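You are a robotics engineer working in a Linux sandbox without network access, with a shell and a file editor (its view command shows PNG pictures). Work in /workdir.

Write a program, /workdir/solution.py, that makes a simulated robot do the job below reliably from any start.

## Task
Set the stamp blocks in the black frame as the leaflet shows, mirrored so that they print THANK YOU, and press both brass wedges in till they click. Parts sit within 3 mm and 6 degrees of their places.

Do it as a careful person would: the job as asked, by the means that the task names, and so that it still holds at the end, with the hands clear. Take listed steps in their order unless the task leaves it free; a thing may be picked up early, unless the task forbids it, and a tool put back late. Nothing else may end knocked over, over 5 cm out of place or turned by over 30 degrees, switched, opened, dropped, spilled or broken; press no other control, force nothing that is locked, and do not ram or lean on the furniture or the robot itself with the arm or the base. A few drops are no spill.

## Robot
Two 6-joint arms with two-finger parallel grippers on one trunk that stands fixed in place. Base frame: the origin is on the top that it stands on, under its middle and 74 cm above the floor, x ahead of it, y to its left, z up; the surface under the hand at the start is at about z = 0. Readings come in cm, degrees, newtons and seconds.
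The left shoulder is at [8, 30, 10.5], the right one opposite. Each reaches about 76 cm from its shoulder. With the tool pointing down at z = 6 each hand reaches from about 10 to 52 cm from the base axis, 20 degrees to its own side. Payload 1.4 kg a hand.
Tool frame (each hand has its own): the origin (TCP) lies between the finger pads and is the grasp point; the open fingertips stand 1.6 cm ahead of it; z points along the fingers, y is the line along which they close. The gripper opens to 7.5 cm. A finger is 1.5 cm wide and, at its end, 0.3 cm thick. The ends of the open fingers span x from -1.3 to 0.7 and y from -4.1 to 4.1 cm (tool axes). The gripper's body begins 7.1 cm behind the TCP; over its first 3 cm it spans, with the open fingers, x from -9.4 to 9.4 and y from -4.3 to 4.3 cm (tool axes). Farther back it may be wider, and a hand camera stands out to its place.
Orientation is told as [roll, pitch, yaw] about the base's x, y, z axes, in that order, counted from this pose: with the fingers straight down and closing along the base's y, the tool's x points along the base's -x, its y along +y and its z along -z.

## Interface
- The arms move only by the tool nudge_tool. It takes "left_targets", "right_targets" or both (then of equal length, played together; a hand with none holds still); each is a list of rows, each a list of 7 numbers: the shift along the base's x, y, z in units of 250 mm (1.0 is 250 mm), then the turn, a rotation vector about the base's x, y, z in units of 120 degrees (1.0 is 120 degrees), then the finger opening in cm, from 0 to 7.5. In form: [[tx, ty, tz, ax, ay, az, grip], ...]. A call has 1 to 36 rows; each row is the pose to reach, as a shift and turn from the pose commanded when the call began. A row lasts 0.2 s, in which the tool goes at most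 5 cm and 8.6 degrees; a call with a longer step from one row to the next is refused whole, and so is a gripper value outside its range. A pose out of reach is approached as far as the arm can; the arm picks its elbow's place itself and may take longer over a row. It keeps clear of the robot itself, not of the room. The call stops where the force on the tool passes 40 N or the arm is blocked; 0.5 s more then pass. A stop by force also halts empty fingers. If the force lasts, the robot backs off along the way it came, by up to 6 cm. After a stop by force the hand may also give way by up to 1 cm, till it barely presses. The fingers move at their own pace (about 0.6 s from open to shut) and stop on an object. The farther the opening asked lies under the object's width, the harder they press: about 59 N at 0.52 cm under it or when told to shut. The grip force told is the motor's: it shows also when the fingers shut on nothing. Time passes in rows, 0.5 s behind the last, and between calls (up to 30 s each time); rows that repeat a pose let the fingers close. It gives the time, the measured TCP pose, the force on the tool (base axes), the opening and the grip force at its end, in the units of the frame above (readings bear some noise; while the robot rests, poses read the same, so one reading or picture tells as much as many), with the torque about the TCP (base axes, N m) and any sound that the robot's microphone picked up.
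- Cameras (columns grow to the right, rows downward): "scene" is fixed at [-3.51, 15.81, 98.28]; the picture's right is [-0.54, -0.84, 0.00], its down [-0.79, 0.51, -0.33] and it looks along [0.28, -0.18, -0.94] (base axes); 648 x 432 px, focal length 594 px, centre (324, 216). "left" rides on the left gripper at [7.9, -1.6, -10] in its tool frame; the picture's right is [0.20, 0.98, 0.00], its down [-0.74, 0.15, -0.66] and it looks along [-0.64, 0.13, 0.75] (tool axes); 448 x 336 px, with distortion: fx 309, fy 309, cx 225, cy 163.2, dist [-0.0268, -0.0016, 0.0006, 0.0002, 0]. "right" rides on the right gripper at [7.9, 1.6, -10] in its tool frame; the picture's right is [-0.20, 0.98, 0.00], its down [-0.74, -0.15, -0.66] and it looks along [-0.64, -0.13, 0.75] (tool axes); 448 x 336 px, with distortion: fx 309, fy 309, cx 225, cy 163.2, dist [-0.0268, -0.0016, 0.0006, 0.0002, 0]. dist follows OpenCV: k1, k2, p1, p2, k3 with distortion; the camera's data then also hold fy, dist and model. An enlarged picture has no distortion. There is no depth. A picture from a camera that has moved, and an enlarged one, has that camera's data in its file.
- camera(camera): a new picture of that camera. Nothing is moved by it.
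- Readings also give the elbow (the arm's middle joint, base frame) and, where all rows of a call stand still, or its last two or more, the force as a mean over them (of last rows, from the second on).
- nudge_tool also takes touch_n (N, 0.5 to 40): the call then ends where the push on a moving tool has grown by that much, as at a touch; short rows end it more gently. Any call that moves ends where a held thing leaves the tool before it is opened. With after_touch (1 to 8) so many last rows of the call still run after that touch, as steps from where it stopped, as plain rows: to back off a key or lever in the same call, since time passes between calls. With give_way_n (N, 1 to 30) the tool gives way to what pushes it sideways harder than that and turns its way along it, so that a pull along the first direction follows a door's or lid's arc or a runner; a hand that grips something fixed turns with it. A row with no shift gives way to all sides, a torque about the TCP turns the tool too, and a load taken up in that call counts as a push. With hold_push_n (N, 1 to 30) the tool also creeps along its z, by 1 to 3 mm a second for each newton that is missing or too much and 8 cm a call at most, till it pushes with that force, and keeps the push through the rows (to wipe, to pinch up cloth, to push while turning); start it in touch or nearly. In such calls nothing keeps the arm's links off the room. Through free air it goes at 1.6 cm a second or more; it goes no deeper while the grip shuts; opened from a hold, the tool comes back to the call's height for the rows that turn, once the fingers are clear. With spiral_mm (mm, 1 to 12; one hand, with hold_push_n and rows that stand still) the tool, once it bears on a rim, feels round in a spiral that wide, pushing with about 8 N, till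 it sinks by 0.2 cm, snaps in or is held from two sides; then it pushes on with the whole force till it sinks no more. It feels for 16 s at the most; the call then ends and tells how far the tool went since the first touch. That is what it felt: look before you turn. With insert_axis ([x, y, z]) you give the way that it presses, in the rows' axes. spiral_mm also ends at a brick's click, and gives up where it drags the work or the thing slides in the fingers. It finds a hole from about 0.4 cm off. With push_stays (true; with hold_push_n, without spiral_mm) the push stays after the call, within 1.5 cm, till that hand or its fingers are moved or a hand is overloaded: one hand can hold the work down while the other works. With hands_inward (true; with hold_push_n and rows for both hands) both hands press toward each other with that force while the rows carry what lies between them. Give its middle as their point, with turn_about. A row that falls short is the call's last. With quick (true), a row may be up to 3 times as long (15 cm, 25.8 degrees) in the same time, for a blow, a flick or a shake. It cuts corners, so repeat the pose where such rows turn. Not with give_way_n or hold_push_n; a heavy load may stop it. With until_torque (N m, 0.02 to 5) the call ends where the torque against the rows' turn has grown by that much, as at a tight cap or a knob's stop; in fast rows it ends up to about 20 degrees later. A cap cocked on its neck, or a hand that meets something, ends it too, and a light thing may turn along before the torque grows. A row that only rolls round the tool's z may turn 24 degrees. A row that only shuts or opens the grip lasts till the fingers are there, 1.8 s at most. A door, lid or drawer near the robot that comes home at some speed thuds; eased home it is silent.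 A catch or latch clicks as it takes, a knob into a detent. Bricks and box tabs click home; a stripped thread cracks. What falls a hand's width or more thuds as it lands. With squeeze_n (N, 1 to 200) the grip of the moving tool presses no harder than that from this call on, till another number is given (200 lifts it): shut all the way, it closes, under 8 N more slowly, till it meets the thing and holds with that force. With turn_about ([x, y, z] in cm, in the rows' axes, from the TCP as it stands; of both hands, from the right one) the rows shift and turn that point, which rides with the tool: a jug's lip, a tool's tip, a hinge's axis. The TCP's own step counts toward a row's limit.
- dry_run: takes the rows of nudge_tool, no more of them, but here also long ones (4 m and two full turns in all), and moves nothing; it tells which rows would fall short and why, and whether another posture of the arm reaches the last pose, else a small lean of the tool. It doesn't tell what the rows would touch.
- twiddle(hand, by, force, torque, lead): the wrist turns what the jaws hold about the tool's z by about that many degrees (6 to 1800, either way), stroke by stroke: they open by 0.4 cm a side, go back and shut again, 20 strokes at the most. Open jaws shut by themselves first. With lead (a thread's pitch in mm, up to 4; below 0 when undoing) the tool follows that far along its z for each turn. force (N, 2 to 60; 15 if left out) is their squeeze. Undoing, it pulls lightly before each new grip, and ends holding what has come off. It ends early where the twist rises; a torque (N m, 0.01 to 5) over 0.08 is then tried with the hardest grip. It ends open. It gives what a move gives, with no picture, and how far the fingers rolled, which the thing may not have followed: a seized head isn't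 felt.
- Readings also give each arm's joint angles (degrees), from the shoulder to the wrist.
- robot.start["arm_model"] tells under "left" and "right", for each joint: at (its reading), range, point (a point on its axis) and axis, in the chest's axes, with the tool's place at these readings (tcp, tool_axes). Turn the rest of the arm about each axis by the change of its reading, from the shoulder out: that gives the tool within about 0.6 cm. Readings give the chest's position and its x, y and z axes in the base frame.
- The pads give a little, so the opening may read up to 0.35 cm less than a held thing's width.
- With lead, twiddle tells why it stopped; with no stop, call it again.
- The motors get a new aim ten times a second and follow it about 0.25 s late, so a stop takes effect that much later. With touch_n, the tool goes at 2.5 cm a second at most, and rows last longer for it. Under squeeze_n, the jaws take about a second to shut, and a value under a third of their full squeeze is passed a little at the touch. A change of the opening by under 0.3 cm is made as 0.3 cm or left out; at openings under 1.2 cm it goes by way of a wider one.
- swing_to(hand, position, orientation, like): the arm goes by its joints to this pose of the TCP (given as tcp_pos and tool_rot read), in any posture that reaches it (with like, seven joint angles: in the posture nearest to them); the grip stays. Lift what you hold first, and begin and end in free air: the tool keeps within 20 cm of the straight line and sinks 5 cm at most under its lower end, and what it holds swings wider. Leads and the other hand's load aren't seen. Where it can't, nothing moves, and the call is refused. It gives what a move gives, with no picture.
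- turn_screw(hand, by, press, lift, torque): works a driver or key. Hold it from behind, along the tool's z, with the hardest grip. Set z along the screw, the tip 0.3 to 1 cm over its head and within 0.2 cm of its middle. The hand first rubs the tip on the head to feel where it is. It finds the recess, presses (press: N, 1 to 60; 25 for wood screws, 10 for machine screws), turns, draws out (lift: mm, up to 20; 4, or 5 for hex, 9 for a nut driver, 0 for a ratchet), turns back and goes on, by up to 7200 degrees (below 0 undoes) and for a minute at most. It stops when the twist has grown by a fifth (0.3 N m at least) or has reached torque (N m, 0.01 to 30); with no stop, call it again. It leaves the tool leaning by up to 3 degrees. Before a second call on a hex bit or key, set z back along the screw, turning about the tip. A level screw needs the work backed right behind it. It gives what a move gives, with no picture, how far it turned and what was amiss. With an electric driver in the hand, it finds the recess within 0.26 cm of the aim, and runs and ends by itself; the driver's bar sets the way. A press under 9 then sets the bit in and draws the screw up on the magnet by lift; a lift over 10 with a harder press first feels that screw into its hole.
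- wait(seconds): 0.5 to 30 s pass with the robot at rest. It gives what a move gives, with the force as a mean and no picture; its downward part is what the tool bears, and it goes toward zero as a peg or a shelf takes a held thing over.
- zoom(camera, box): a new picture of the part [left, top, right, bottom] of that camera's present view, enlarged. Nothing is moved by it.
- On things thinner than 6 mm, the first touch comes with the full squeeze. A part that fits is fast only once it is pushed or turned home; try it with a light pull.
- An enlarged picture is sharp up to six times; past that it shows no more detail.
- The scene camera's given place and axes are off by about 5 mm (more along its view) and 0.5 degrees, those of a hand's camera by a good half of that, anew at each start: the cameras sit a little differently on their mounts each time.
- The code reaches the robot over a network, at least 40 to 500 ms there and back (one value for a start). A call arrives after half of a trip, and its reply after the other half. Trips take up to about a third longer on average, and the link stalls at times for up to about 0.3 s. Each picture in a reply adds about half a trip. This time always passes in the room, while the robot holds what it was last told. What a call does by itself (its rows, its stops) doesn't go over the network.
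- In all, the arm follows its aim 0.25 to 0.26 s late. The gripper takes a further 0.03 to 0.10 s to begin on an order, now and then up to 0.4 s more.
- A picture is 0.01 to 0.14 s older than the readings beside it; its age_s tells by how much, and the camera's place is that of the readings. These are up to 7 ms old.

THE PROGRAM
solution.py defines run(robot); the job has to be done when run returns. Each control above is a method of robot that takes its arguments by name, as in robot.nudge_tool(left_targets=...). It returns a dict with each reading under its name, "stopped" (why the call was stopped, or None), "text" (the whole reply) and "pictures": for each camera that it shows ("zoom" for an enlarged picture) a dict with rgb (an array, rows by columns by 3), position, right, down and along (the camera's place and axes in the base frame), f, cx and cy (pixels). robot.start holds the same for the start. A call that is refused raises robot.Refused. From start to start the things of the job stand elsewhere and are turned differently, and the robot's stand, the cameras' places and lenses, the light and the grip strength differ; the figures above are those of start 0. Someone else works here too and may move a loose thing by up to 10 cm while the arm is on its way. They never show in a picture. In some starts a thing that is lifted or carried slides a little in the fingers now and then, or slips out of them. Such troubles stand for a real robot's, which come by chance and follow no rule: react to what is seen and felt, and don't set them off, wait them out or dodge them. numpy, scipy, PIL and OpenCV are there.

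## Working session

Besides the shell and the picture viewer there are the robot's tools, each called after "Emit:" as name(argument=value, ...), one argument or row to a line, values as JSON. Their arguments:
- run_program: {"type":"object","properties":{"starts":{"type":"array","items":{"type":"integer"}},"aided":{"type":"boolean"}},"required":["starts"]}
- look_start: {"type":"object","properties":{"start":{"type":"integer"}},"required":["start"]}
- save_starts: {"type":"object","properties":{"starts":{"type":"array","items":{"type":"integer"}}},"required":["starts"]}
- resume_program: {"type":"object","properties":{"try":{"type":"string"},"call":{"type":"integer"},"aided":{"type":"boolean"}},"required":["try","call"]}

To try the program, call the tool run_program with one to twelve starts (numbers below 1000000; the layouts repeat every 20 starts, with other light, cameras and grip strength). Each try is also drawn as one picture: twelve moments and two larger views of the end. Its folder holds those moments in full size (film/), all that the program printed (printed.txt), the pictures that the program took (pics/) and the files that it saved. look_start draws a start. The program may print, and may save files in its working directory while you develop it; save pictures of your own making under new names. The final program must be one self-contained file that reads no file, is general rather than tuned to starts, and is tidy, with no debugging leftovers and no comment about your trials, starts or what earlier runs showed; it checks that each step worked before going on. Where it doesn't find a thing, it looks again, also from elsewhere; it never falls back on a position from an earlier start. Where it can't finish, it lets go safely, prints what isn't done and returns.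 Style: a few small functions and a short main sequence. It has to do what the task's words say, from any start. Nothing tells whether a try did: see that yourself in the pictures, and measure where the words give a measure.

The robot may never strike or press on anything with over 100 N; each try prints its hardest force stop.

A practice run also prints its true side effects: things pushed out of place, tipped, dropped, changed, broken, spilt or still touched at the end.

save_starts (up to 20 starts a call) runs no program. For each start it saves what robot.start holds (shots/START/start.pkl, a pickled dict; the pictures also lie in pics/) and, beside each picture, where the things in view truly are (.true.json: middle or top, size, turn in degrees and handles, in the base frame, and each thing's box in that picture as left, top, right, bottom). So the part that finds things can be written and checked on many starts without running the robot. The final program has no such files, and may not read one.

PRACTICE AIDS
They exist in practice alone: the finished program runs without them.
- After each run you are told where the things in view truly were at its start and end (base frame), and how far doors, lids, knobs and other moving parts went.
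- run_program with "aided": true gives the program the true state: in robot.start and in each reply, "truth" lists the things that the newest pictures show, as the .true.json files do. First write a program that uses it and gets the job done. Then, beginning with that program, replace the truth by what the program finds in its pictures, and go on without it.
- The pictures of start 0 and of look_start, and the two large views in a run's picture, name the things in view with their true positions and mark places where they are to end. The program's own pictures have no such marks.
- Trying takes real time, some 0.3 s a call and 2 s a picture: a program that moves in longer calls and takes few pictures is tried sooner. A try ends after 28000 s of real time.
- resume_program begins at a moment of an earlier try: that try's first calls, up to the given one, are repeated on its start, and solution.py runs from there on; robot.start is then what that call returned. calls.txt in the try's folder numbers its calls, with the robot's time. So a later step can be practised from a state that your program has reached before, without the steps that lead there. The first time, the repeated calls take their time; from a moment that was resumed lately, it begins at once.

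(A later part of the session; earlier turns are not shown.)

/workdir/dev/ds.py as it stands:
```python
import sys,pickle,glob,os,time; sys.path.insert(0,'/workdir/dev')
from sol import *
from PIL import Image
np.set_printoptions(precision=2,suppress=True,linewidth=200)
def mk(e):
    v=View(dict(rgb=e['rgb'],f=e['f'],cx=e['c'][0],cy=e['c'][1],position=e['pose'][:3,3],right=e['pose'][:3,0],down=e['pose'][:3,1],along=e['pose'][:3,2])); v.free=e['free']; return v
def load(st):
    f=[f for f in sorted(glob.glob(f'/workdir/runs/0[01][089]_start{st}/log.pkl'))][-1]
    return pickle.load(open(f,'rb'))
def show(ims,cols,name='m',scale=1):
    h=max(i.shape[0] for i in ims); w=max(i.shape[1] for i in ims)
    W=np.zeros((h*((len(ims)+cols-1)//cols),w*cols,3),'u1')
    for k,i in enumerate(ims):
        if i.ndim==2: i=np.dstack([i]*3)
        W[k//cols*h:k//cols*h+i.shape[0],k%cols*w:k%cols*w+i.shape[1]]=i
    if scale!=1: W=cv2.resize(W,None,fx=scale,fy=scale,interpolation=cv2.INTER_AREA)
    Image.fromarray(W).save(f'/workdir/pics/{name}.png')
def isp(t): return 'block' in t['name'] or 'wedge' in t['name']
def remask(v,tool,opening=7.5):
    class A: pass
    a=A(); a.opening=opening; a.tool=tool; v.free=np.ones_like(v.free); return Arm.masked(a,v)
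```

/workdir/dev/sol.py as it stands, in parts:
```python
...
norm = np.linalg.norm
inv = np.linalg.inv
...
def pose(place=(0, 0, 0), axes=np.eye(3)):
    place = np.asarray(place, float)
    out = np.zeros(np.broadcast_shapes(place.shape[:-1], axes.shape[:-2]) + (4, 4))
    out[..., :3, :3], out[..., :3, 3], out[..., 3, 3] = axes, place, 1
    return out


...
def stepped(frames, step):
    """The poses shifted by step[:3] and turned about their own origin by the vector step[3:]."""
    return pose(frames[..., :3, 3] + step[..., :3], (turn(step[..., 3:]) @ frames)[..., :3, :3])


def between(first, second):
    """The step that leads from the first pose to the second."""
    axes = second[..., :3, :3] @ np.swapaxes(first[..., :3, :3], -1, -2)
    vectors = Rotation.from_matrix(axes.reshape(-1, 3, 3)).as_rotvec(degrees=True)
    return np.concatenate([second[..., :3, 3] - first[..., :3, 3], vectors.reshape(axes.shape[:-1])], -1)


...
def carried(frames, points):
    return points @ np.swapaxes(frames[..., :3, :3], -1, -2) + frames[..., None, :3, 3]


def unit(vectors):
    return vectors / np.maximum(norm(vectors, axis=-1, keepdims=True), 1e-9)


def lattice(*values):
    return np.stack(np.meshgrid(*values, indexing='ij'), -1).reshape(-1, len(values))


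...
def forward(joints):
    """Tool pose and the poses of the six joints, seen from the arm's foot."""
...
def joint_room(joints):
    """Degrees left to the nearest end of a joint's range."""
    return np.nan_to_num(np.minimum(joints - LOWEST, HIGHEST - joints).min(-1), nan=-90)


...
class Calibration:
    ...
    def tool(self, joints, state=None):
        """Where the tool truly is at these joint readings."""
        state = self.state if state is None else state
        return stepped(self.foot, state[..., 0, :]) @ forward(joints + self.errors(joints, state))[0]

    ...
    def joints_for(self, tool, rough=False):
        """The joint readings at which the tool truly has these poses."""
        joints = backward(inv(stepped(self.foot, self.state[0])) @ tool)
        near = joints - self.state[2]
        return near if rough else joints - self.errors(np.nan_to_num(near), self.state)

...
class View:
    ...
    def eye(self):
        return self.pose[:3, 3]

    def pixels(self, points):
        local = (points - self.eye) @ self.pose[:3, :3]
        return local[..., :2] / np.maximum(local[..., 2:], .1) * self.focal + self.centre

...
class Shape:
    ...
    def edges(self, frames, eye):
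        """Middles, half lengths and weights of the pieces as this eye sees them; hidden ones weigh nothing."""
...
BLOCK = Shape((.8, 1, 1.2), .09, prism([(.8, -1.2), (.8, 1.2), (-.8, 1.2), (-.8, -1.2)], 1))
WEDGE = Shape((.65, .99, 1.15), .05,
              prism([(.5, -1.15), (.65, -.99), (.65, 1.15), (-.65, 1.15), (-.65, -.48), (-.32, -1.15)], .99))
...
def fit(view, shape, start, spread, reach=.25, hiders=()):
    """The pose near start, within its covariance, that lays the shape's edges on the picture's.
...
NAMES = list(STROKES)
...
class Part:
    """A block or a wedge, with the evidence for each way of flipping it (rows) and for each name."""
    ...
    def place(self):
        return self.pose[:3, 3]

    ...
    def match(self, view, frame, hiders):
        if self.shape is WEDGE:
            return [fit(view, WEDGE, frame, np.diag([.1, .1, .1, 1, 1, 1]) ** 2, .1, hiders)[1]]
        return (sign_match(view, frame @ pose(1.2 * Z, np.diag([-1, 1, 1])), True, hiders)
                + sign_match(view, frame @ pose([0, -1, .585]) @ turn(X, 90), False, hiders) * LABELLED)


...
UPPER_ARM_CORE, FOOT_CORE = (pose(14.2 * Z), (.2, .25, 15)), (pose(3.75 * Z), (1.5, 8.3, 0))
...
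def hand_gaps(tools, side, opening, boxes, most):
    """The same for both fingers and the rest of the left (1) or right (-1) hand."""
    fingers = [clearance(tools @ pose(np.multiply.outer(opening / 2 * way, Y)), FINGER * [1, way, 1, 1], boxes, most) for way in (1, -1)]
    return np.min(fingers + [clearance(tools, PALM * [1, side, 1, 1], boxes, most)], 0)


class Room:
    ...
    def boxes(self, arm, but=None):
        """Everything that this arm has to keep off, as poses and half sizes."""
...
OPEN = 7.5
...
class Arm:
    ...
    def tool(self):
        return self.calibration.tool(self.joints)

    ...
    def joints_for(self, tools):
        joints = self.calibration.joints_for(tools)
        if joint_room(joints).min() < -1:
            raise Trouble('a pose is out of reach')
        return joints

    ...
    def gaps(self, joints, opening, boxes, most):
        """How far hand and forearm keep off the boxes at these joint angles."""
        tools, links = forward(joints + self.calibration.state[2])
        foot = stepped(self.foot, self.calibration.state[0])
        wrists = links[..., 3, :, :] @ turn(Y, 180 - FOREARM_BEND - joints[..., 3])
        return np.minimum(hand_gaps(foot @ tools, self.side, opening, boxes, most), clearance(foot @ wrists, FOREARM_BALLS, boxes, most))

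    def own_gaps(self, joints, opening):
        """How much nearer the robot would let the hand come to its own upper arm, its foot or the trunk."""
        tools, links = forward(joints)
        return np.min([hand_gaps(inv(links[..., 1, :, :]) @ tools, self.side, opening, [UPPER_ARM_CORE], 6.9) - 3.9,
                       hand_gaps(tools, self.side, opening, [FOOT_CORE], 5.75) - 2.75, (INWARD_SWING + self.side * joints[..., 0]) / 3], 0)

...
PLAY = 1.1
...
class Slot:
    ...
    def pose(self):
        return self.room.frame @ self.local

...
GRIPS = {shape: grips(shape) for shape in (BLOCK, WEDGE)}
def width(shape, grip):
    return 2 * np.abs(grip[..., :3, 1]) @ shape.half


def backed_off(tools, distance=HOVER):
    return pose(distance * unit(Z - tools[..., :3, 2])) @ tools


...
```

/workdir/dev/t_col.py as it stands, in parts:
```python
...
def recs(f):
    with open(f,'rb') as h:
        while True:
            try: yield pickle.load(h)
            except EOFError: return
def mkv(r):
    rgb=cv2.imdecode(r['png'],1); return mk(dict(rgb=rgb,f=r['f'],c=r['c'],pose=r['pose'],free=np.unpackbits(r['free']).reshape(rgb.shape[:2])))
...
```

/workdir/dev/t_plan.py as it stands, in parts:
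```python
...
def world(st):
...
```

```bash
cd /workdir/dev; cat > t_plan3.py <<'EOF'
from t_plan import *
import sys
for st,side in ((2,0),(6,1),(10,0),(10,1),(11,0),(11,1)):
  room,arms=world(st); arm=arms[side]
  for p in room.parts:
    if norm(p.place[:2]-arm.foot[:2,3])<15:
        print(st,arm.name,arm.foot[:3,3],p.name,p.place.round(1),p.pose[2,:3].round(1))
        tools=p.pose@GRIPS[p.shape][0]; lean=np.degrees(np.arccos(-tools[:,2,2].clip(-1,1)))
        J=arm.calibration.joints_for(np.array([tools,backed_off(tools)]),rough=True); jr=joint_room(J).min(0)
        ok=(lean<70)&(jr>0); tools=tools[ok]; j=J[0,ok]; op=width(p.shape,GRIPS[p.shape][0][ok])+PLAY
        g=arm.gaps(j,op,room.boxes(arm,p),.5); o=arm.own_gaps(j,op); o2=arm.own_gaps(J[1,ok],OPEN); o3=arm.own_gaps(J[1,ok],op)
        T,K=forward(j); up=hand_gaps(inv(K[:,1])@T,arm.side,op,[UPPER_ARM_CORE],9)-3.9
        F=hand_gaps(T,arm.side,op,[FOOT_CORE],9)-2.75
        i=np.argsort(-np.minimum(o,o3)-99*(g>0))[:5]
        print(np.c_[lean[ok]*np.sign(-tools[:,2,0]),jr[ok],g,o,o2,o3,up,F,j][i])
EOF
export OMP_NUM_THREADS=1 OPENBLAS_NUM_THREADS=1; time python3 t_plan3.py
```

```text
2 left [ 6. 30.  0.] wedge [13.4 29.8  1. ] [0.9 0.3 0. ]
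[[-34.68   8.31   0.15  -1.58  -0.47  -0.47  -1.58   2.62 -16.06  10.77 134.83  69.53   4.7   -4.68]
 [-34.68   8.51   0.09  -1.71  -0.58  -0.58  -1.71   2.5  -16.01  10.54 135.3   69.29   4.73  -4.72]
 [-30.68   9.5    0.27  -2.06  -0.81  -0.81  -2.06   2.64 -15.84   6.22 136.65  68.25   4.47  -5.18]
 [-30.68   9.7    0.21  -2.21  -0.95  -0.95  -2.21   2.5  -15.77   5.93 137.18  68.01   4.51  -5.24]
 [-23.42  11.83   0.11  -2.44  -2.8   -2.8   -2.44  -1.    59.14 -26.74 153.96  64.66 -19.86   3.53]]
2 left [ 6. 30.  0.] K [12.1 26.   0.8] [-1. -0.  0.]
[[-30.01  10.02   0.1   -1.47  -0.35  -0.35  -1.47   1.39 -26.37   5.8  137.19  67.69  -2.06   2.91]
 [-29.97  10.74   0.03  -2.22  -3.69  -2.16  -2.22  -0.54  35.15 -10.63 151.68  65.61 -14.94  28.68]
 [-15.01  13.56   0.34  -2.94  -1.6   -1.6   -2.94   1.2  -27.12 -12.23 143.97  63.95  -1.44   4.07]
 [-15.01  13.42   0.42  -3.01  -1.68  -1.68  -3.01   1.04 -27.17 -12.69 144.31  64.07  -1.45   4.11]
 [-15.03  12.56   0.06  -3.14  -3.37  -2.09  -2.34  -3.14 -76.76 -24.33 152.19  64.55   8.01 -35.29]]
6 right [  6. -30.   0.] None [  8.4 -18.6   1. ] [ 0. -1.  0.]
[[-36.01  10.13   0.35  -0.26   0.63   0.81   4.8   -0.26  37.48  10.85 134.53  67.47  17.61 -24.93]
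 [-30.01  11.96   0.5   -0.42   0.38   0.59   4.5   -0.42  39.42   4.18 137.04  65.52  15.88 -28.31]
 [-36.01  10.82   0.17  -0.5    0.18   0.4    4.75  -0.5   38.04  10.45 135.58  66.67  17.91 -25.42]
 [-30.01  12.47   0.39  -0.64   0.01   0.25   4.24  -0.64  39.95   3.77 137.91  64.93  16.12 -28.8 ]
 [-15.01  15.42   0.5   -0.97  -0.23   0.04   2.54  -0.97  46.67 -12.52 142.78  62.01  10.03 -38.29]]
10 left [ 6. 30.  0.] wedge [14.3 21.4  1.1] [0.8 0.6 0. ]
[[-26.13  13.4    0.43   3.     2.28   3.     3.67   3.12  -8.    -1.29 139.62  63.94 -15.37  34.11]
 [-20.13  14.67   0.47   3.     1.82   3.     3.04   3.12 -10.89  -7.63 141.52  62.69 -12.79  38.14]
 [-26.13  13.69   0.32   3.     2.22   3.     3.6    3.06  -8.19  -1.34 139.95  63.6  -15.45  34.29]
 [-20.13  14.92   0.36   2.94   1.7    3.     2.94   3.01 -11.2   -7.8  141.92  62.39 -12.88  38.44]
 [-16.13  15.39   0.5    2.64   1.46   3.     2.64   3.08 -13.17 -11.76 142.72  62.01 -10.83  41.04]]
10 right [  6. -30.   0.] None [ 12.8 -19.1   0.8] [-1.  0.  0.]
[[-15.02  15.92   0.04   1.47   2.29   2.29   1.47   3.18  49.99   0.07 133.16  62.09   3.16  -9.47]
 [-15.02  15.9    0.05   1.36   2.2    2.2    1.36   3.    50.08  -0.32 133.55  62.09   3.18  -9.55]
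 [-15.    16.82   0.04   0.93  -0.28   1.81   1.11   0.93  16.53 -23.93 150.83  59.99  13.95 -65.74]
 [-15.    16.85   0.05   0.81  -0.32   1.74   1.12   0.81  17.23 -24.21 150.97  59.96  14.03 -66.46]
 [ 36.     3.34   0.     0.61  -0.4    1.76   0.95   0.61  24.95 -25.24 149.28  67.45  34.9  108.5 ]]
11 right [  6. -30.   0.] O [ 12.5 -24.2   1. ] [-0. -1.  0.]
[[-30.03  10.58   0.09   2.08   1.42   2.66   2.34   2.08   3.72   2.35 139.5   66.87  11.56 -20.68]
 [-15.03  13.09   0.16   0.71  -0.21   1.11   0.71   1.75   9.77 -15.86 145.43  64.37   7.46 -28.74]
 [-15.03  13.23   0.03   0.54  -0.37   0.98   0.54   1.61  10.1  -16.17 145.88  64.19   7.54 -29.06]
 [-30.03   9.29   0.02  -1.18  -0.37  -0.09  -1.18  -0.02  58.35   6.73 134.56  68.61  -5.27  10.62]
 [-30.03   9.72   0.07  -1.31  -0.53  -0.21  -1.31  -0.16  58.25   6.62 135.14  68.13  -5.32  10.7 ]]
11 right [  6. -30.   0.] Y [ 15.9 -29.6   1.8] [-0.  0.  1.]
[[-39.97   9.4    0.16   3.     1.52   3.     3.29   3.21 -42.01  10.73 138.26  67.9   17.35 -22.85]
 [-39.97   8.04   0.5    3.     1.65   3.     3.34   3.48 -42.51  10.57 137.03  69.41  17.05 -22.44]
 [-39.97   6.94   0.5    3.     1.59   3.     3.23   3.63 -42.62  10.   136.45  70.6   16.99 -22.34]
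 [-35.97   8.91   0.5    2.97   1.34   2.94   2.97   3.47 -41.38   6.   138.42  68.49  16.11 -24.5 ]
 [-35.97   7.87   0.5    2.9    1.35   3.     2.9    3.61 -41.55   5.58 137.74  69.63  16.02 -24.35]]
real	0m14.620s
user	0m14.341s
sys	0m0.204s
```

View /workdir/shots/2/pics/000_scene.png

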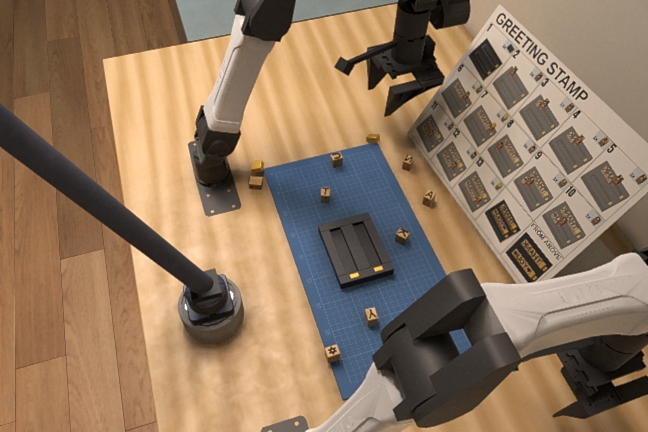

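```bash
cd /workdir/dev; cat > t_plan4.py <<'EOF'
from t_plan import *
import sys
rng=np.random.default_rng(0)
for st,side in ((2,0),(6,1)):
  room,arms=world(st); arm=arms[side]
  for p in room.parts:
    if norm(p.place[:2]-arm.foot[:2,3])<13:
      print(st,arm.name,p.name,p.place.round(1),p.pose[2,:3].round(1))
      for kind in ('any','vertical'):
       for skew in (10,17,25,35):
        G=np.repeat(GRIPS[p.shape][0],30,0); tools=p.pose@G
        v=unit(rng.normal(size=(len(G),3)))*skew if kind=='any' else np.outer(rng.choice([-1,1],len(G)),Z)*skew
        pad=pose([.07,0,1.1]); tools=stepped(tools@pad,np.c_[0*v,v])@inv(pad); G=inv(p.pose)@tools
        lean=np.degrees(np.arccos(-tools[:,2,2].clip(-1,1))); k=lean<70; tools,G,lean=tools[k],G[k],lean[k]
        J=arm.calibration.joints_for(np.array([tools,backed_off(tools)]),rough=True); jr=joint_room(J).min(0)
        ok=(jr>3); tools=tools[ok]; j=J[0,ok]; op=width(p.shape,G[ok])+PLAY
        g=arm.gaps(j,op,room.boxes(arm,p),.5); o=arm.own_gaps(j,op); o2=arm.own_gaps(J[1,ok],OPEN); o3=arm.own_gaps(J[1,ok],op)
        i=np.argsort(-np.minimum(o,o2)-99*(g>.1))[:1]
        print(kind,skew,np.c_[lean[ok]*np.sign(-tools[:,2,0]),jr[ok],g,o,o2,o3,j,G[ok][:,:3,1]][i])
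EOF
export OMP_NUM_THREADS=1 OPENBLAS_NUM_THREADS=1; time python3 t_plan4.py
```

```text
2 left wedge [13.4 29.8  1. ] [0.9 0.3 0. ]
any 10 [[-31.69  12.15   0.22  -0.72  -0.5   -0.31  54.48  -3.92 146.81  64.47 -16.7   10.42   0.16  -0.98  -0.08]]
any 17 [[-34.66  10.66   0.35   0.33   0.31   0.99  43.17   5.35 141.13  66.54 -12.3   12.86   0.26  -0.96   0.12]]
any 25 [[-27.71   8.91   0.12   0.81   1.51   1.93  -4.64   0.47 138.34  68.81  -7.32 -34.67  -0.41   0.05   0.91]]
any 35 [[-26.34  11.27   0.13   1.18   0.16   1.01  36.31  -2.95 142.86  66.06  -6.99  24.56   0.39  -0.91   0.11]]
vertical 10 [[-34.68   8.07   0.11  -1.33  -0.25  -0.25  -9.73  11.33 134.21  69.82   2.69  -1.6    0.06  -0.16   0.98]]
vertical 17 [[-34.68   7.98   0.11  -1.1   -0.05  -0.05  -5.31  11.52 134.    69.93   1.27   0.57   0.1   -0.28   0.96]]
vertical 25 [[-30.68   9.21   0.1   -1.2   -0.09  -0.09  -0.44   7.03 135.84  68.62  -0.23   3.2    0.14  -0.4    0.91]]
vertical 35 [[-20.7   11.92   0.16  -1.52  -0.33  -0.33   4.65  -4.95 140.68  65.71  -1.34   7.81   0.19  -0.54   0.82]]
2 left K [12.1 26.   0.8] [-1. -0.  0.]
any 10 [[-27.32  10.64   0.21  -0.23   0.77   0.77 -25.12   3.19 137.78  67.07  -0.41  11.46  -0.09  -0.99   0.14]]
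any 17 [[-23.88  11.12   0.15   0.74   1.07   1.59 -32.16  -3.19 140.72  66.45   4.92  21.66  -0.23  -0.96   0.15]]
any 25 [[-22.02  11.46   0.17   0.65   0.93   1.41 -32.42  -6.01 141.95  66.08   5.12  22.43  -0.22  -0.96   0.17]]
any 35 [[-21.7   11.97   0.11   0.74   1.58   1.84 -33.34  -4.57 140.41  65.63   5.81  21.55  -0.23  -0.96   0.14]]
vertical 10 [[ -0.03  14.47   0.38  -1.9   -1.38  -1.38 -25.08 -33.55 150.93  63.36  -0.32  12.26   0.    -0.98   0.17]]
vertical 17 [[-30.01  10.29   0.13  -0.35   0.57   0.57 -15.88   5.55 137.48  67.38  -5.18   8.64   0.    -0.96   0.29]]
vertical 25 [[ -0.03  12.52   0.18  -2.65  -2.4   -2.18 -52.39 -37.22 152.19  65.55  -0.63 -35.43   0.    -0.42  -0.91]]
vertical 35 [[ -0.03  13.27   0.18  -2.06  -1.53  -1.56 -48.93 -35.88 151.73  64.71  -0.6  -28.9    0.    -0.57  -0.82]]
6 right None [  8.4 -18.6   1. ] [ 0. -1.  0.]
any 10 [[-28.7    8.27   0.32   0.24   0.31   0.31  80.29  11.73 127.    70.08   2.06  13.11   0.11  -0.13   0.99]]
any 17 [[-32.5    6.56   0.22   0.82   0.85   0.85  78.55  16.01 124.74  71.91   0.66   2.71   0.29  -0.02   0.96]]
any 25 [[-34.5    6.13   0.21   1.22   1.71   1.71  75.99  18.23 124.11  72.36   0.82  -3.21   0.41   0.03   0.91]]
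any 35 [[-35.25   5.35   0.16   1.13   2.22   2.22  74.13  18.82 123.43  73.17   3.26   1.01   0.41  -0.04   0.91]]
vertical 10 [[-36.01   8.87   0.35  -0.11   1.18   1.02  43.01  13.31 131.55  69.02  15.24 -20.98   0.98   0.     0.17]]
vertical 17 [[-30.     8.23   0.29   0.71   0.73   0.73  78.88  13.31 126.7   70.14  -0.02   1.61   0.29  -0.     0.96]]
vertical 25 [[-30.     7.8    0.43   1.2    2.1    2.1   74.92  13.42 126.18  70.59   1.99  -1.89   0.42  -0.     0.91]]
vertical 35 [[-30.01   8.94   0.26   0.53   2.17   1.48  57.61  11.22 129.13  69.24   8.18 -13.01   0.82   0.     0.57]]
real	0m8.564s
user	0m8.419s
sys	0m0.128s
```

```bash
cd /workdir/dev; cat t_col.py | head -40; cat t_load2.py; cat t_load3.py; cat ds.py
```

```text
from ds import *
def recs(f):
    with open(f,'rb') as h:
        while True:
            try: yield pickle.load(h)
            except EOFError: return
def mkv(r):
    rgb=cv2.imdecode(r['png'],1); return mk(dict(rgb=rgb,f=r['f'],c=r['c'],pose=r['pose'],free=np.unpackbits(r['free']).reshape(rgb.shape[:2])))
if __name__=='__main__':
  out={0:[],1:[]}
  def add(v,P,w):
    pts=P+lattice(*[np.linspace(-.45,.45,5)]*3); pts=pts[v.shows(pts)]
    if len(pts)<100: return
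    r,g,b=sample(v.shade,v.pixels(pts)).T
    out[w].append([np.mean(g-b>.58)*1.2+.4*np.mean(g>5.55)]+[np.mean(2*g-r-b>t) for t in (.15,.2,.25,.3)]+[np.mean(g-b-.5*(r-g)>t) for t in (.3,.35,.4)]+[np.median(r),np.median(g),np.median(b)])
  for st in range(20):
    D=load(st)
    for e in D['log']:
        for z in e['zooms']:
            t=D['truth'][z['i']]; add(mk(z),carried(D['W'],np.array([t['centre']],float))[0],int('wedge' in t['name']))
  for f in glob.glob('/workdir/runs/012_*/views.pkl'):
    for r in recs(f):
        if r['kind']=='find':
            T=[t for t in r['truth'] if isp(t)]
            if not T: continue
            P=carried(r['W'],np.array([t['centre'] for t in T],float)); i=norm(P-r['place'],axis=1).argmin()
            if norm(P[i]-r['place'])<1.5: add(mkv(r),P[i],int('wedge' in T[i]['name']))
  for w in (0,1): print(w,len(out[w])); print(np.percentile(out[w],[0,1,3,10,50,90,97,99,100],axis=0))
from t_col import *
rows=[r for r in pickle.load(open('loads.pkl','rb')) if r['first']]
def variant(R,pitch,xz,ys,starts,reach,pen=.1,fake=np.zeros(3)):
    r=R['r']; v=R.setdefault('v',None) or mkv(r); R['v']=v; tool=r['tool']; shape=WEDGE if r['wedge'] else BLOCK
    v.free[:]=1
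    side=np.sign(carried(inv(tool),v.eye[None])[0,1])
    axes=np.kron(np.eye(2),tool[:3,:3]); spread=axes@np.diag([xz,ys,xz,1,pitch,1])**2@axes.T
    best=None
    for s in starts:
        T=tool@pose(s+fake)
        hid=[(T@pose([-2,side*1.9,-2.5]),(2.7,1.1,4.1))] if r['opening']>1.7 else [(T@pose([-2,side*1.7,-2.5]),(2.7,1.1,4.1))]
        f,sup,sh=fit(v,shape,T@r['hold'],spread,reach,hid)
        sc=sup-pen*norm(s*[1,0,1])
        if best is None or sc>best[0]: best=(sc,f,sup,sh)
    f=best[1]; R['f']=f
    ang=np.degrees(np.arccos(f[2,2].clip(-1,1)))
    return np.r_[(f[:3,3]-R['c'])@tool[:3,:3],abs(ang-R['tilt']),best[2],best[3]]
if __name__=='__main__':
  S1=lattice([0],[-.15,0,.15],[0,.4]); S2=lattice([-.25,0,.25],[-.15,0,.15],[0,.4]); S0=lattice([0],[-.15,0,.15],[0]); S3=lattice([0],[-.15,0,.15],[-.3,0,.3,.6])
  for name,a in dict(a=(1,.15,.15,S0,.25),b=(1,.15,.15,S1,.25),c=(1,.15,.15,S3,.15,.3),d=(1,.15,.15,S3,.15,.6),e=(1,.15,.15,S3,.15,.6,-.4*Z),f=(1,.15,.15,S3,.15,.3,-.4*Z)).items():
    E=np.array([variant(R,*a) for R in rows]); w=np.array([R['wedge'] for R in rows])
    for k in (0,1): e=E[w==k]; print(name,'wedge' if k else 'block',len(e),'mean',e[:,:3].mean(0),'rms',np.sqrt((e[:,:3]**2).mean(0)),'max',abs(e[:,:3]).max(0),'n>.25',(norm(e[:,:3],axis=1)>.25).sum(),'sup',np.percentile(e[:,4],[0,5,50]))
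from t_load2 import *
def draw(v,shape,T,col,im):
    p,h,w=shape.edges(T,v.eye)
    for a,b in zip(v.pixels((p-h*.5)[w>0]),v.pixels((p+h*.5)[w>0])): cv2.line(im,tuple(int(x) for x in a*16),tuple(int(x) for x in b*16),col,1,cv2.LINE_AA,4)
S1=lattice([0],[-.15,0,.15],[0,.4])
E=np.array([variant(R,1,.15,.15,S1,.25) for R in rows]); ims=[]
for i in np.argsort(-norm(E[:,:3],axis=1))[:12]:
    R=rows[i]; v=R['v']; im=v.rgb.copy(); sh=WEDGE if R['wedge'] else BLOCK
    draw(v,sh,R['f'],(255,0,0),im); draw(v,sh,pose(R['c'],R['f'][:3,:3]),(0,255,0),im)
    cv2.putText(im,'%d %d %s'%(R['st'],R['call'],E[i,[0,1,2,4]]),(4,16),0,.5,(255,255,255),1); ims.append(im[:,50:400])
show(ims,4)
import sys,pickle,glob,os,time; sys.path.insert(0,'/workdir/dev')
from sol import *
from PIL import Image
np.set_printoptions(precision=2,suppress=True,linewidth=200)
def mk(e):
    v=View(dict(rgb=e['rgb'],f=e['f'],cx=e['c'][0],cy=e['c'][1],position=e['pose'][:3,3],right=e['pose'][:3,0],down=e['pose'][:3,1],along=e['pose'][:3,2])); v.free=e['free']; return v
def load(st):
    f=[f for f in sorted(glob.glob(f'/workdir/runs/0[01][089]_start{st}/log.pkl'))][-1]
    return pickle.load(open(f,'rb'))
def show(ims,cols,name='m',scale=1):
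    h=max(i.shape[0] for i in ims); w=max(i.shape[1] for i in ims)
    W=np.zeros((h*((len(ims)+cols-1)//cols),w*cols,3),'u1')
    for k,i in enumerate(ims):
        if i.ndim==2: i=np.dstack([i]*3)
        W[k//cols*h:k//cols*h+i.shape[0],k%cols*w:k%cols*w+i.shape[1]]=i
    if scale!=1: W=cv2.resize(W,None,fx=scale,fy=scale,interpolation=cv2.INTER_AREA)
    Image.fromarray(W).save(f'/workdir/pics/{name}.png')
def isp(t): return 'block' in t['name'] or 'wedge' in t['name']
def remask(v,tool,opening=7.5):
    class A: pass
    a=A(); a.opening=opening; a.tool=tool; v.free=np.ones_like(v.free); return Arm.masked(a,v)
```

```bash
cd /workdir/dev; cat > t_load4.py <<'EOF'
from t_col import *
import re
def gather():
    rows=[]
    for f in sorted(glob.glob('/workdir/runs/017_*/views.pkl')):
        st=int(f.split('start')[1].split('/')[0])
        for r in recs(f):
            if r['kind']!='load': continue
            T=[t for t in r['truth'] if isp(t)]
            if not T: continue
            P=carried(r['W'],np.array([t['centre'] for t in T],float)); F=r['tool']@r['hold']; i=norm(P-F[:3,3],axis=1).argmin()
            if norm(P[i]-F[:3,3])>1.5: continue
            rows.append(dict(st=st,call=r['call'],r=r,c=P[i]-(0 if r['wedge'] else .1)*F[:3,2],tilt=T[i]['tilt'],wedge=r['wedge']))
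    return rows
def one(R,starts=lattice([0],[-.15,0,.15],[0],[0]),spreads=(.12,.15,.2,1,1,1),reach=.25):
    r=R['r']; v=mkv(r); tool=r['tool']; shape=WEDGE if r['wedge'] else BLOCK; v.free[:]=1
    side=np.sign(carried(inv(tool),v.eye[None])[0,1])
    axes=np.kron(np.eye(2),tool[:3,:3]); spread=axes@np.diag(spreads)**2@axes.T; out=[]
    for s in starts:
        hid=[(tool@pose(s[1]*Y)@pose([-2,side*(r['opening']/2+.95),-2.5]),(2.7,1.1,4.1))]
        f,sup,sh=fit(v,shape,tool@stepped(r['hold'],np.r_[s[:3],0,s[3],0]),spread,reach,hid)
        sg=Part(BLOCK,f).match(v,f,hid)[NAMES.index(r['name'])] if not r['wedge'] and r['name'] else 0
        out.append((sup,sh,sg,f))
    return v,out
if __name__=='__main__':
    rows=gather(); pickle.dump(rows,open('loads2.pkl','wb')); E=[];ims=[]
    for R in rows:
        v,o=one(R); sup,sh,sg,f=max(o,key=lambda x:x[0]); r=R['r']; T=r['tool']
        E.append(np.r_[R['st'],R['call'],R['wedge'],sup,sh,sg,(f[:3,3]-R['c'])@T[:3,:3],((T@r['hold'])[:3,3]-R['c'])@T[:3,:3],np.degrees(np.arccos(f[2,2].clip(-1,1)))-R['tilt']]); R['f']=f
    E=np.array(E); np.save('loadE.npy',E)
    print(len(E)); print(E[np.argsort(E[:,3])[:26]]); print(); print(E[np.argsort(-norm(E[:,6:9],axis=1))[:14]])
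    for i in np.argsort(E[:,3])[:16]:
        R=rows[i]; v=mkv(R['r']); im=v.rgb.copy(); sh=WEDGE if R['wedge'] else BLOCK
        p,h,w=sh.edges(R['f'],v.eye)
        for a,b in zip(v.pixels((p-h*.5)[w>0]),v.pixels((p+h*.5)[w>0])): cv2.line(im,tuple(int(x) for x in a*16),tuple(int(x) for x in b*16),(255,0,0),1,cv2.LINE_AA,4)
        cv2.putText(im,'%d %d %.2f'%(R['st'],R['call'],E[i,3]),(54,16),0,.5,(255,255,255),1); ims.append(im[:,50:400])
    show(ims,4,scale=.85)
EOF
export OMP_NUM_THREADS=1 OPENBLAS_NUM_THREADS=1; time python3 t_load4.py
```

```text
369
[[ 10.   200.     0.    -0.08   0.78  -1.83   0.17   0.07   0.06   0.15  -0.01   0.05   0.03]
 [ 12.   100.     0.    -0.02   0.72  -0.     0.11   0.07   0.21   0.15  -0.14   0.26   0.31]
 [  7.   188.     0.     0.     0.74  -1.54   0.16  -0.01   0.54   0.14  -0.03   0.38  -0.64]
 [  7.   197.     0.     0.09   0.74  -1.45   0.14   0.02   0.54   0.17   0.05   0.49   0.44]
 [  6.   238.     0.     0.14   0.82  -1.25   0.38  -0.17   0.07   0.34  -0.16   0.12   0.32]
 [ 10.   208.     0.     0.14   0.71  -1.45   0.18   0.01   0.09   0.19   0.06   0.07   0.44]
 [  6.   282.     1.     0.19   0.73   0.     0.08   0.04   0.14   0.17  -0.12   0.15  -0.64]
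 [  1.   316.     1.     0.21   0.77   0.     0.06  -0.1    0.2    0.11   0.02   0.16   0.52]
 [  6.   290.     1.     0.23   0.73   0.     0.08   0.     0.11   0.1   -0.01   0.09  -0.71]
 [ 12.   402.     0.     0.34   0.82  -0.08   0.28  -0.02   0.14   0.23  -0.15   0.12  -0.37]
 [  9.   164.     0.     0.35   0.69   0.    -0.08  -0.02   0.07  -0.06  -0.08   0.12   0.12]
 [  6.   229.     0.     0.35   0.81  -1.14   0.32  -0.17   0.05   0.24  -0.18  -0.02   0.23]
 [ 12.   373.     0.     0.38   0.71   0.42  -0.14  -0.06   0.05  -0.14  -0.18   0.04   0.5 ]
 [ 11.   265.     0.     0.38   0.78   0.    -0.14   0.08  -0.06  -0.2    0.15  -0.16   0.05]
 [  0.   207.     0.     0.42   0.7    0.86  -0.01   0.01  -0.07   0.05   0.09   0.01   0.38]
 [ 10.   524.     0.     0.5    0.8    0.     0.12   0.01   0.12   0.13   0.01   0.1   -0.46]
 [ 11.   468.     0.     0.52   0.81   1.11  -0.12   0.06  -0.12  -0.18   0.15  -0.09   0.69]
 [  0.   590.     0.     0.53   0.87   0.     0.02  -0.02  -0.04   0.    -0.04  -0.    -0.53]
 [  0.   582.     0.     0.53   0.81   0.    -0.03  -0.05  -0.    -0.09   0.03  -0.11  -0.68]
 [  9.   228.     0.     0.53   0.77   0.32   0.06   0.08  -0.28   0.05   0.08  -0.25   0.37]
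 [ 12.   421.     0.     0.54   0.75   1.45   0.01   0.04   0.05  -0.02  -0.1    0.09   0.46]
 [ 11.   485.     0.     0.56   0.81   0.84   0.05   0.13  -0.23   0.06   0.14  -0.02   0.3 ]
 [  4.   414.     1.     0.56   0.72   0.    -0.09   0.07   0.07  -0.08   0.07   0.06  -0.46]
 [  5.   196.     0.     0.57   0.74   0.13   0.02   0.07  -0.25  -0.01   0.12  -0.23   0.35]
 [ 11.   615.     1.     0.59   0.78   0.    -0.05   0.1    0.02  -0.03   0.17  -0.02   0.77]
 [  4.   432.     1.     0.6    0.75   0.    -0.06   0.05  -0.07  -0.06   0.05  -0.05  -0.27]]

[[  7.   188.     0.     0.     0.74  -1.54   0.16  -0.01   0.54   0.14  -0.03   0.38  -0.64]
 [  7.   197.     0.     0.09   0.74  -1.45   0.14   0.02   0.54   0.17   0.05   0.49   0.44]
 [  6.   238.     0.     0.14   0.82  -1.25   0.38  -0.17   0.07   0.34  -0.16   0.12   0.32]
 [  6.   229.     0.     0.35   0.81  -1.14   0.32  -0.17   0.05   0.24  -0.18  -0.02   0.23]
 [  3.   121.     0.     0.79   0.71   0.25   0.04   0.11  -0.31   0.02   0.09  -0.24   0.29]
 [ 11.   129.     0.     0.92   0.82  -0.13   0.12   0.1   -0.28   0.09   0.09  -0.24  -0.83]
 [  5.   139.     0.     0.71   0.81  -0.03   0.11   0.11  -0.27   0.07   0.06  -0.21   0.28]
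 [ 12.   402.     0.     0.34   0.82  -0.08   0.28  -0.02   0.14   0.23  -0.15   0.12  -0.37]
 [  7.   117.     0.     0.87   0.81   0.     0.13   0.1   -0.26   0.07   0.06  -0.19  -0.57]
 [  4.   534.     0.     0.88   0.73   0.38   0.12   0.09  -0.27   0.07   0.08  -0.2   -0.64]
 [ 10.   324.     1.     1.32   0.86   0.     0.15   0.11  -0.24   0.13   0.11  -0.21   0.16]
 [  9.   228.     0.     0.53   0.77   0.32   0.06   0.08  -0.28   0.05   0.08  -0.25   0.37]
 [  9.    81.     0.     0.86   0.8   -0.65  -0.05   0.01   0.27  -0.02  -0.02   0.2   -7.55]
 [  9.   218.     0.     0.66   0.81   0.4    0.07   0.09  -0.25   0.08  -0.02  -0.11   0.47]]
real	0m21.072s
user	0m20.036s
sys	0m0.243s
```

View /workdir/pics/m.png

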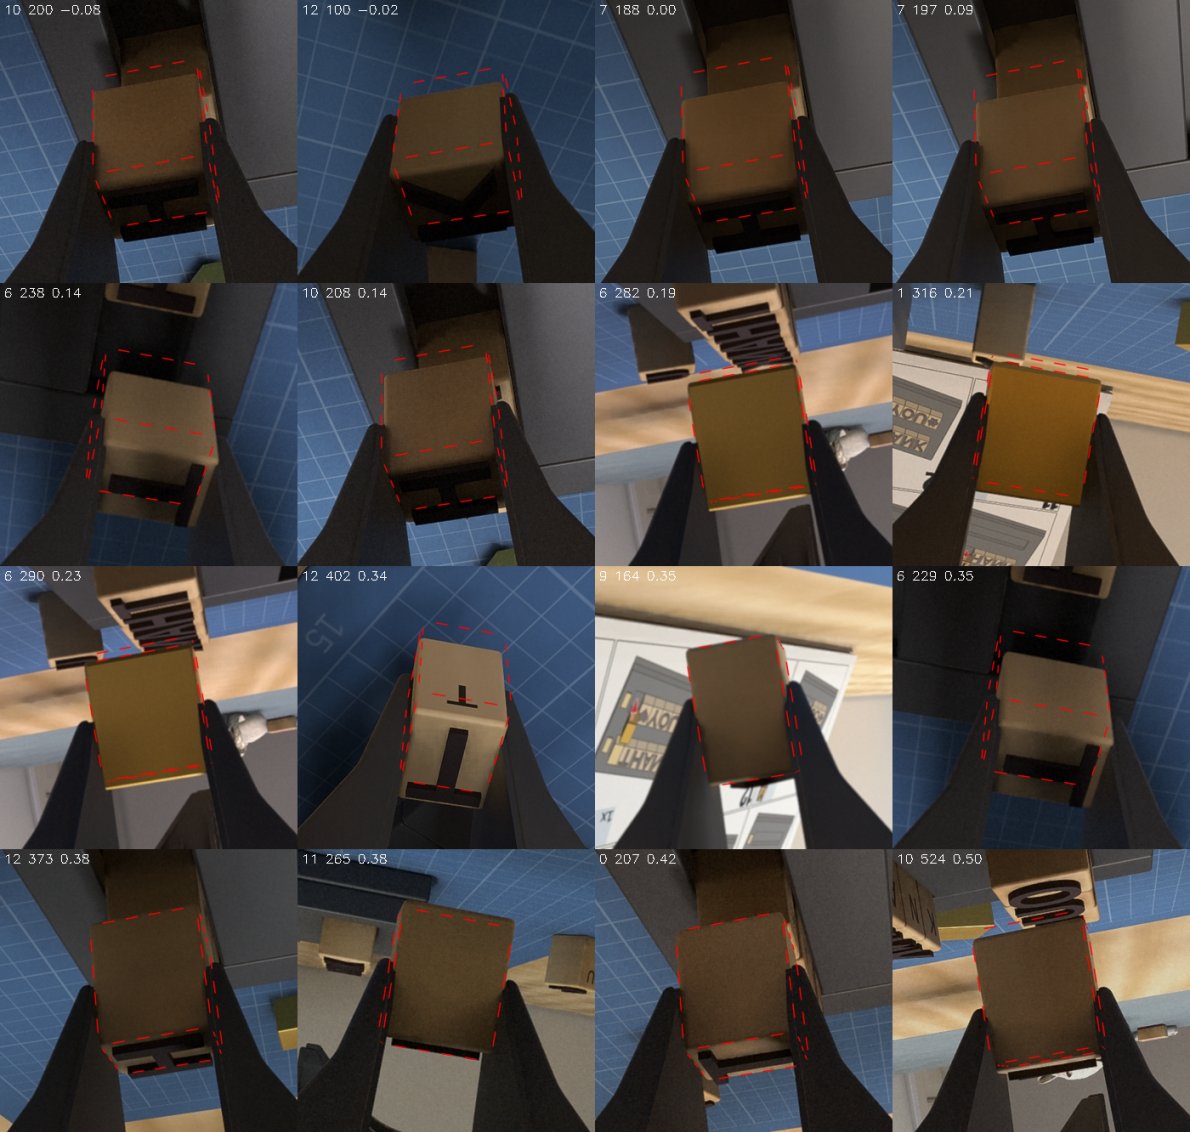

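```bash
cd /workdir/dev; cat > t_load5.py <<'EOF'
from t_load4 import *
from multiprocessing import Pool
cv2.setNumThreads(1)
rows=pickle.load(open('loads2.pkl','rb'))
u=np.array([-.74,0,-.66])
S=np.array([np.r_[a*u+y*Y,p] for a in (0,-.3,.3,.6) for y in (0,-.15,.15) for p in (0,-9,9)])
def job(R):
    v,o=one(R,S,(.2,.15,.2,1,2,1),.2); T=R['r']['tool']; H=T@R['r']['hold']
    return np.array([np.r_[sup,sh,sg,(f[:3,3]-R['c'])@T[:3,:3],np.degrees(np.arccos(f[2,2].clip(-1,1)))-R['tilt'],between(R['r']['hold'],inv(T)@f)] for sup,sh,sg,f in o])
if __name__=='__main__':
    O=np.array(Pool(2).map(job,rows)); pickle.dump((S,O),open('load5.pkl','wb'))
EOF
export OMP_NUM_THREADS=1 OPENBLAS_NUM_THREADS=1; time python3 t_load5.py
cat > t_load6.py <<'EOF'
from ds import *
S,O=pickle.load(open('load5.pkl','rb')); E0=np.load('loadE.npy')
print('old rms',np.sqrt((E0[:,6:9]**2).mean(0)),'n>.3',(norm(E0[:,6:9],axis=1)>.3).sum(),'tilt>3',(abs(E0[:,12])>3).sum())
for ws in (0,.3,.6):
  for pen in (0,.4,.8,1.2):
    for pp in (0.02,.04,9):
        sc=O[...,0]+ws*O[...,2]-pen*norm(O[...,[7,9]],axis=-1)-pp*abs(S[:,3])
        B=O[np.arange(len(O)),sc.argmax(1)]
        print(ws,pen,pp,'rms',np.sqrt((B[:,3:6]**2).mean(0)).round(3),'max %.2f'%norm(B[:,3:6],axis=1).max(),'n>.3',(norm(B[:,3:6],axis=1)>.3).sum(),'tilt>3',(abs(B[:,6])>3).sum(),'sup',np.percentile(B[:,0],[0,1,5]))
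EOF
python3 t_load6.py
```

```text
old rms [0.07 0.05 0.11] n>.3 11 tilt>3 2
0 0 0.02 rms [0.07 0.05 0.11] max 0.38 n>.3 7 tilt>3 10 sup [0.38 0.56 0.69]
0 0 0.04 rms [0.06 0.05 0.11] max 0.38 n>.3 7 tilt>3 2 sup [0.33 0.55 0.64]
0 0 9 rms [0.06 0.05 0.11] max 0.38 n>.3 7 tilt>3 2 sup [0.33 0.55 0.64]
0 0.4 0.02 rms [0.06 0.05 0.11] max 0.33 n>.3 5 tilt>3 10 sup [0.38 0.55 0.66]
0 0.4 0.04 rms [0.06 0.05 0.11] max 0.33 n>.3 5 tilt>3 2 sup [0.33 0.54 0.63]
0 0.4 9 rms [0.06 0.05 0.11] max 0.33 n>.3 5 tilt>3 2 sup [0.33 0.54 0.63]
0 0.8 0.02 rms [0.06 0.05 0.11] max 0.33 n>.3 5 tilt>3 10 sup [0.38 0.55 0.65]
0 0.8 0.04 rms [0.06 0.05 0.11] max 0.58 n>.3 6 tilt>3 2 sup [0.1  0.53 0.63]
0 0.8 9 rms [0.06 0.05 0.11] max 0.58 n>.3 6 tilt>3 2 sup [0.1  0.53 0.63]
0 1.2 0.02 rms [0.06 0.05 0.1 ] max 0.33 n>.3 5 tilt>3 6 sup [0.38 0.55 0.64]
0 1.2 0.04 rms [0.06 0.05 0.11] max 0.58 n>.3 6 tilt>3 2 sup [0.1  0.53 0.63]
0 1.2 9 rms [0.06 0.05 0.11] max 0.58 n>.3 6 tilt>3 2 sup [0.1  0.53 0.63]
0.3 0 0.02 rms [0.06 0.05 0.11] max 0.38 n>.3 6 tilt>3 6 sup [0.33 0.55 0.66]
0.3 0 0.04 rms [0.06 0.05 0.11] max 0.38 n>.3 6 tilt>3 0 sup [0.33 0.54 0.64]
0.3 0 9 rms [0.06 0.05 0.11] max 0.38 n>.3 6 tilt>3 2 sup [0.33 0.54 0.64]
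0.3 0.4 0.02 rms [0.06 0.05 0.11] max 0.33 n>.3 5 tilt>3 6 sup [0.33 0.55 0.64]
0.3 0.4 0.04 rms [0.06 0.05 0.11] max 0.33 n>.3 5 tilt>3 0 sup [0.33 0.54 0.63]
0.3 0.4 9 rms [0.06 0.05 0.11] max 0.33 n>.3 5 tilt>3 2 sup [0.33 0.54 0.63]
0.3 0.8 0.02 rms [0.06 0.05 0.1 ] max 0.33 n>.3 5 tilt>3 6 sup [0.33 0.53 0.63]
0.3 0.8 0.04 rms [0.06 0.05 0.1 ] max 0.33 n>.3 5 tilt>3 0 sup [0.33 0.48 0.63]
0.3 0.8 9 rms [0.06 0.05 0.1 ] max 0.33 n>.3 5 tilt>3 2 sup [0.33 0.48 0.63]
0.3 1.2 0.02 rms [0.06 0.05 0.11] max 0.54 n>.3 6 tilt>3 3 sup [0.17 0.53 0.63]
0.3 1.2 0.04 rms [0.06 0.05 0.1 ] max 0.33 n>.3 5 tilt>3 0 sup [0.33 0.48 0.63]
0.3 1.2 9 rms [0.06 0.05 0.1 ] max 0.33 n>.3 5 tilt>3 2 sup [0.33 0.48 0.63]
0.6 0 0.02 rms [0.06 0.05 0.11] max 0.38 n>.3 6 tilt>3 6 sup [0.33 0.54 0.64]
0.6 0 0.04 rms [0.06 0.05 0.11] max 0.38 n>.3 6 tilt>3 0 sup [0.33 0.48 0.63]
0.6 0 9 rms [0.06 0.05 0.11] max 0.38 n>.3 6 tilt>3 2 sup [0.1  0.39 0.63]
0.6 0.4 0.02 rms [0.06 0.05 0.11] max 0.33 n>.3 5 tilt>3 6 sup [0.33 0.52 0.64]
0.6 0.4 0.04 rms [0.06 0.05 0.11] max 0.33 n>.3 5 tilt>3 0 sup [0.33 0.48 0.63]
0.6 0.4 9 rms [0.06 0.05 0.11] max 0.33 n>.3 5 tilt>3 2 sup [0.1  0.39 0.63]
0.6 0.8 0.02 rms [0.06 0.05 0.11] max 0.33 n>.3 5 tilt>3 6 sup [0.33 0.52 0.63]
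0.6 0.8 0.04 rms [0.06 0.05 0.1 ] max 0.33 n>.3 5 tilt>3 0 sup [0.33 0.48 0.63]
0.6 0.8 9 rms [0.06 0.05 0.1 ] max 0.33 n>.3 5 tilt>3 2 sup [0.1  0.39 0.63]
0.6 1.2 0.02 rms [0.06 0.05 0.1 ] max 0.32 n>.3 4 tilt>3 3 sup [0.33 0.52 0.63]
0.6 1.2 0.04 rms [0.06 0.05 0.1 ] max 0.32 n>.3 4 tilt>3 0 sup [0.33 0.48 0.63]
0.6 1.2 9 rms [0.06 0.05 0.1 ] max 0.32 n>.3 4 tilt>3 2 sup [0.33 0.39 0.63]
real	1m40.176s
user	3m16.735s
sys	0m0.206s
```

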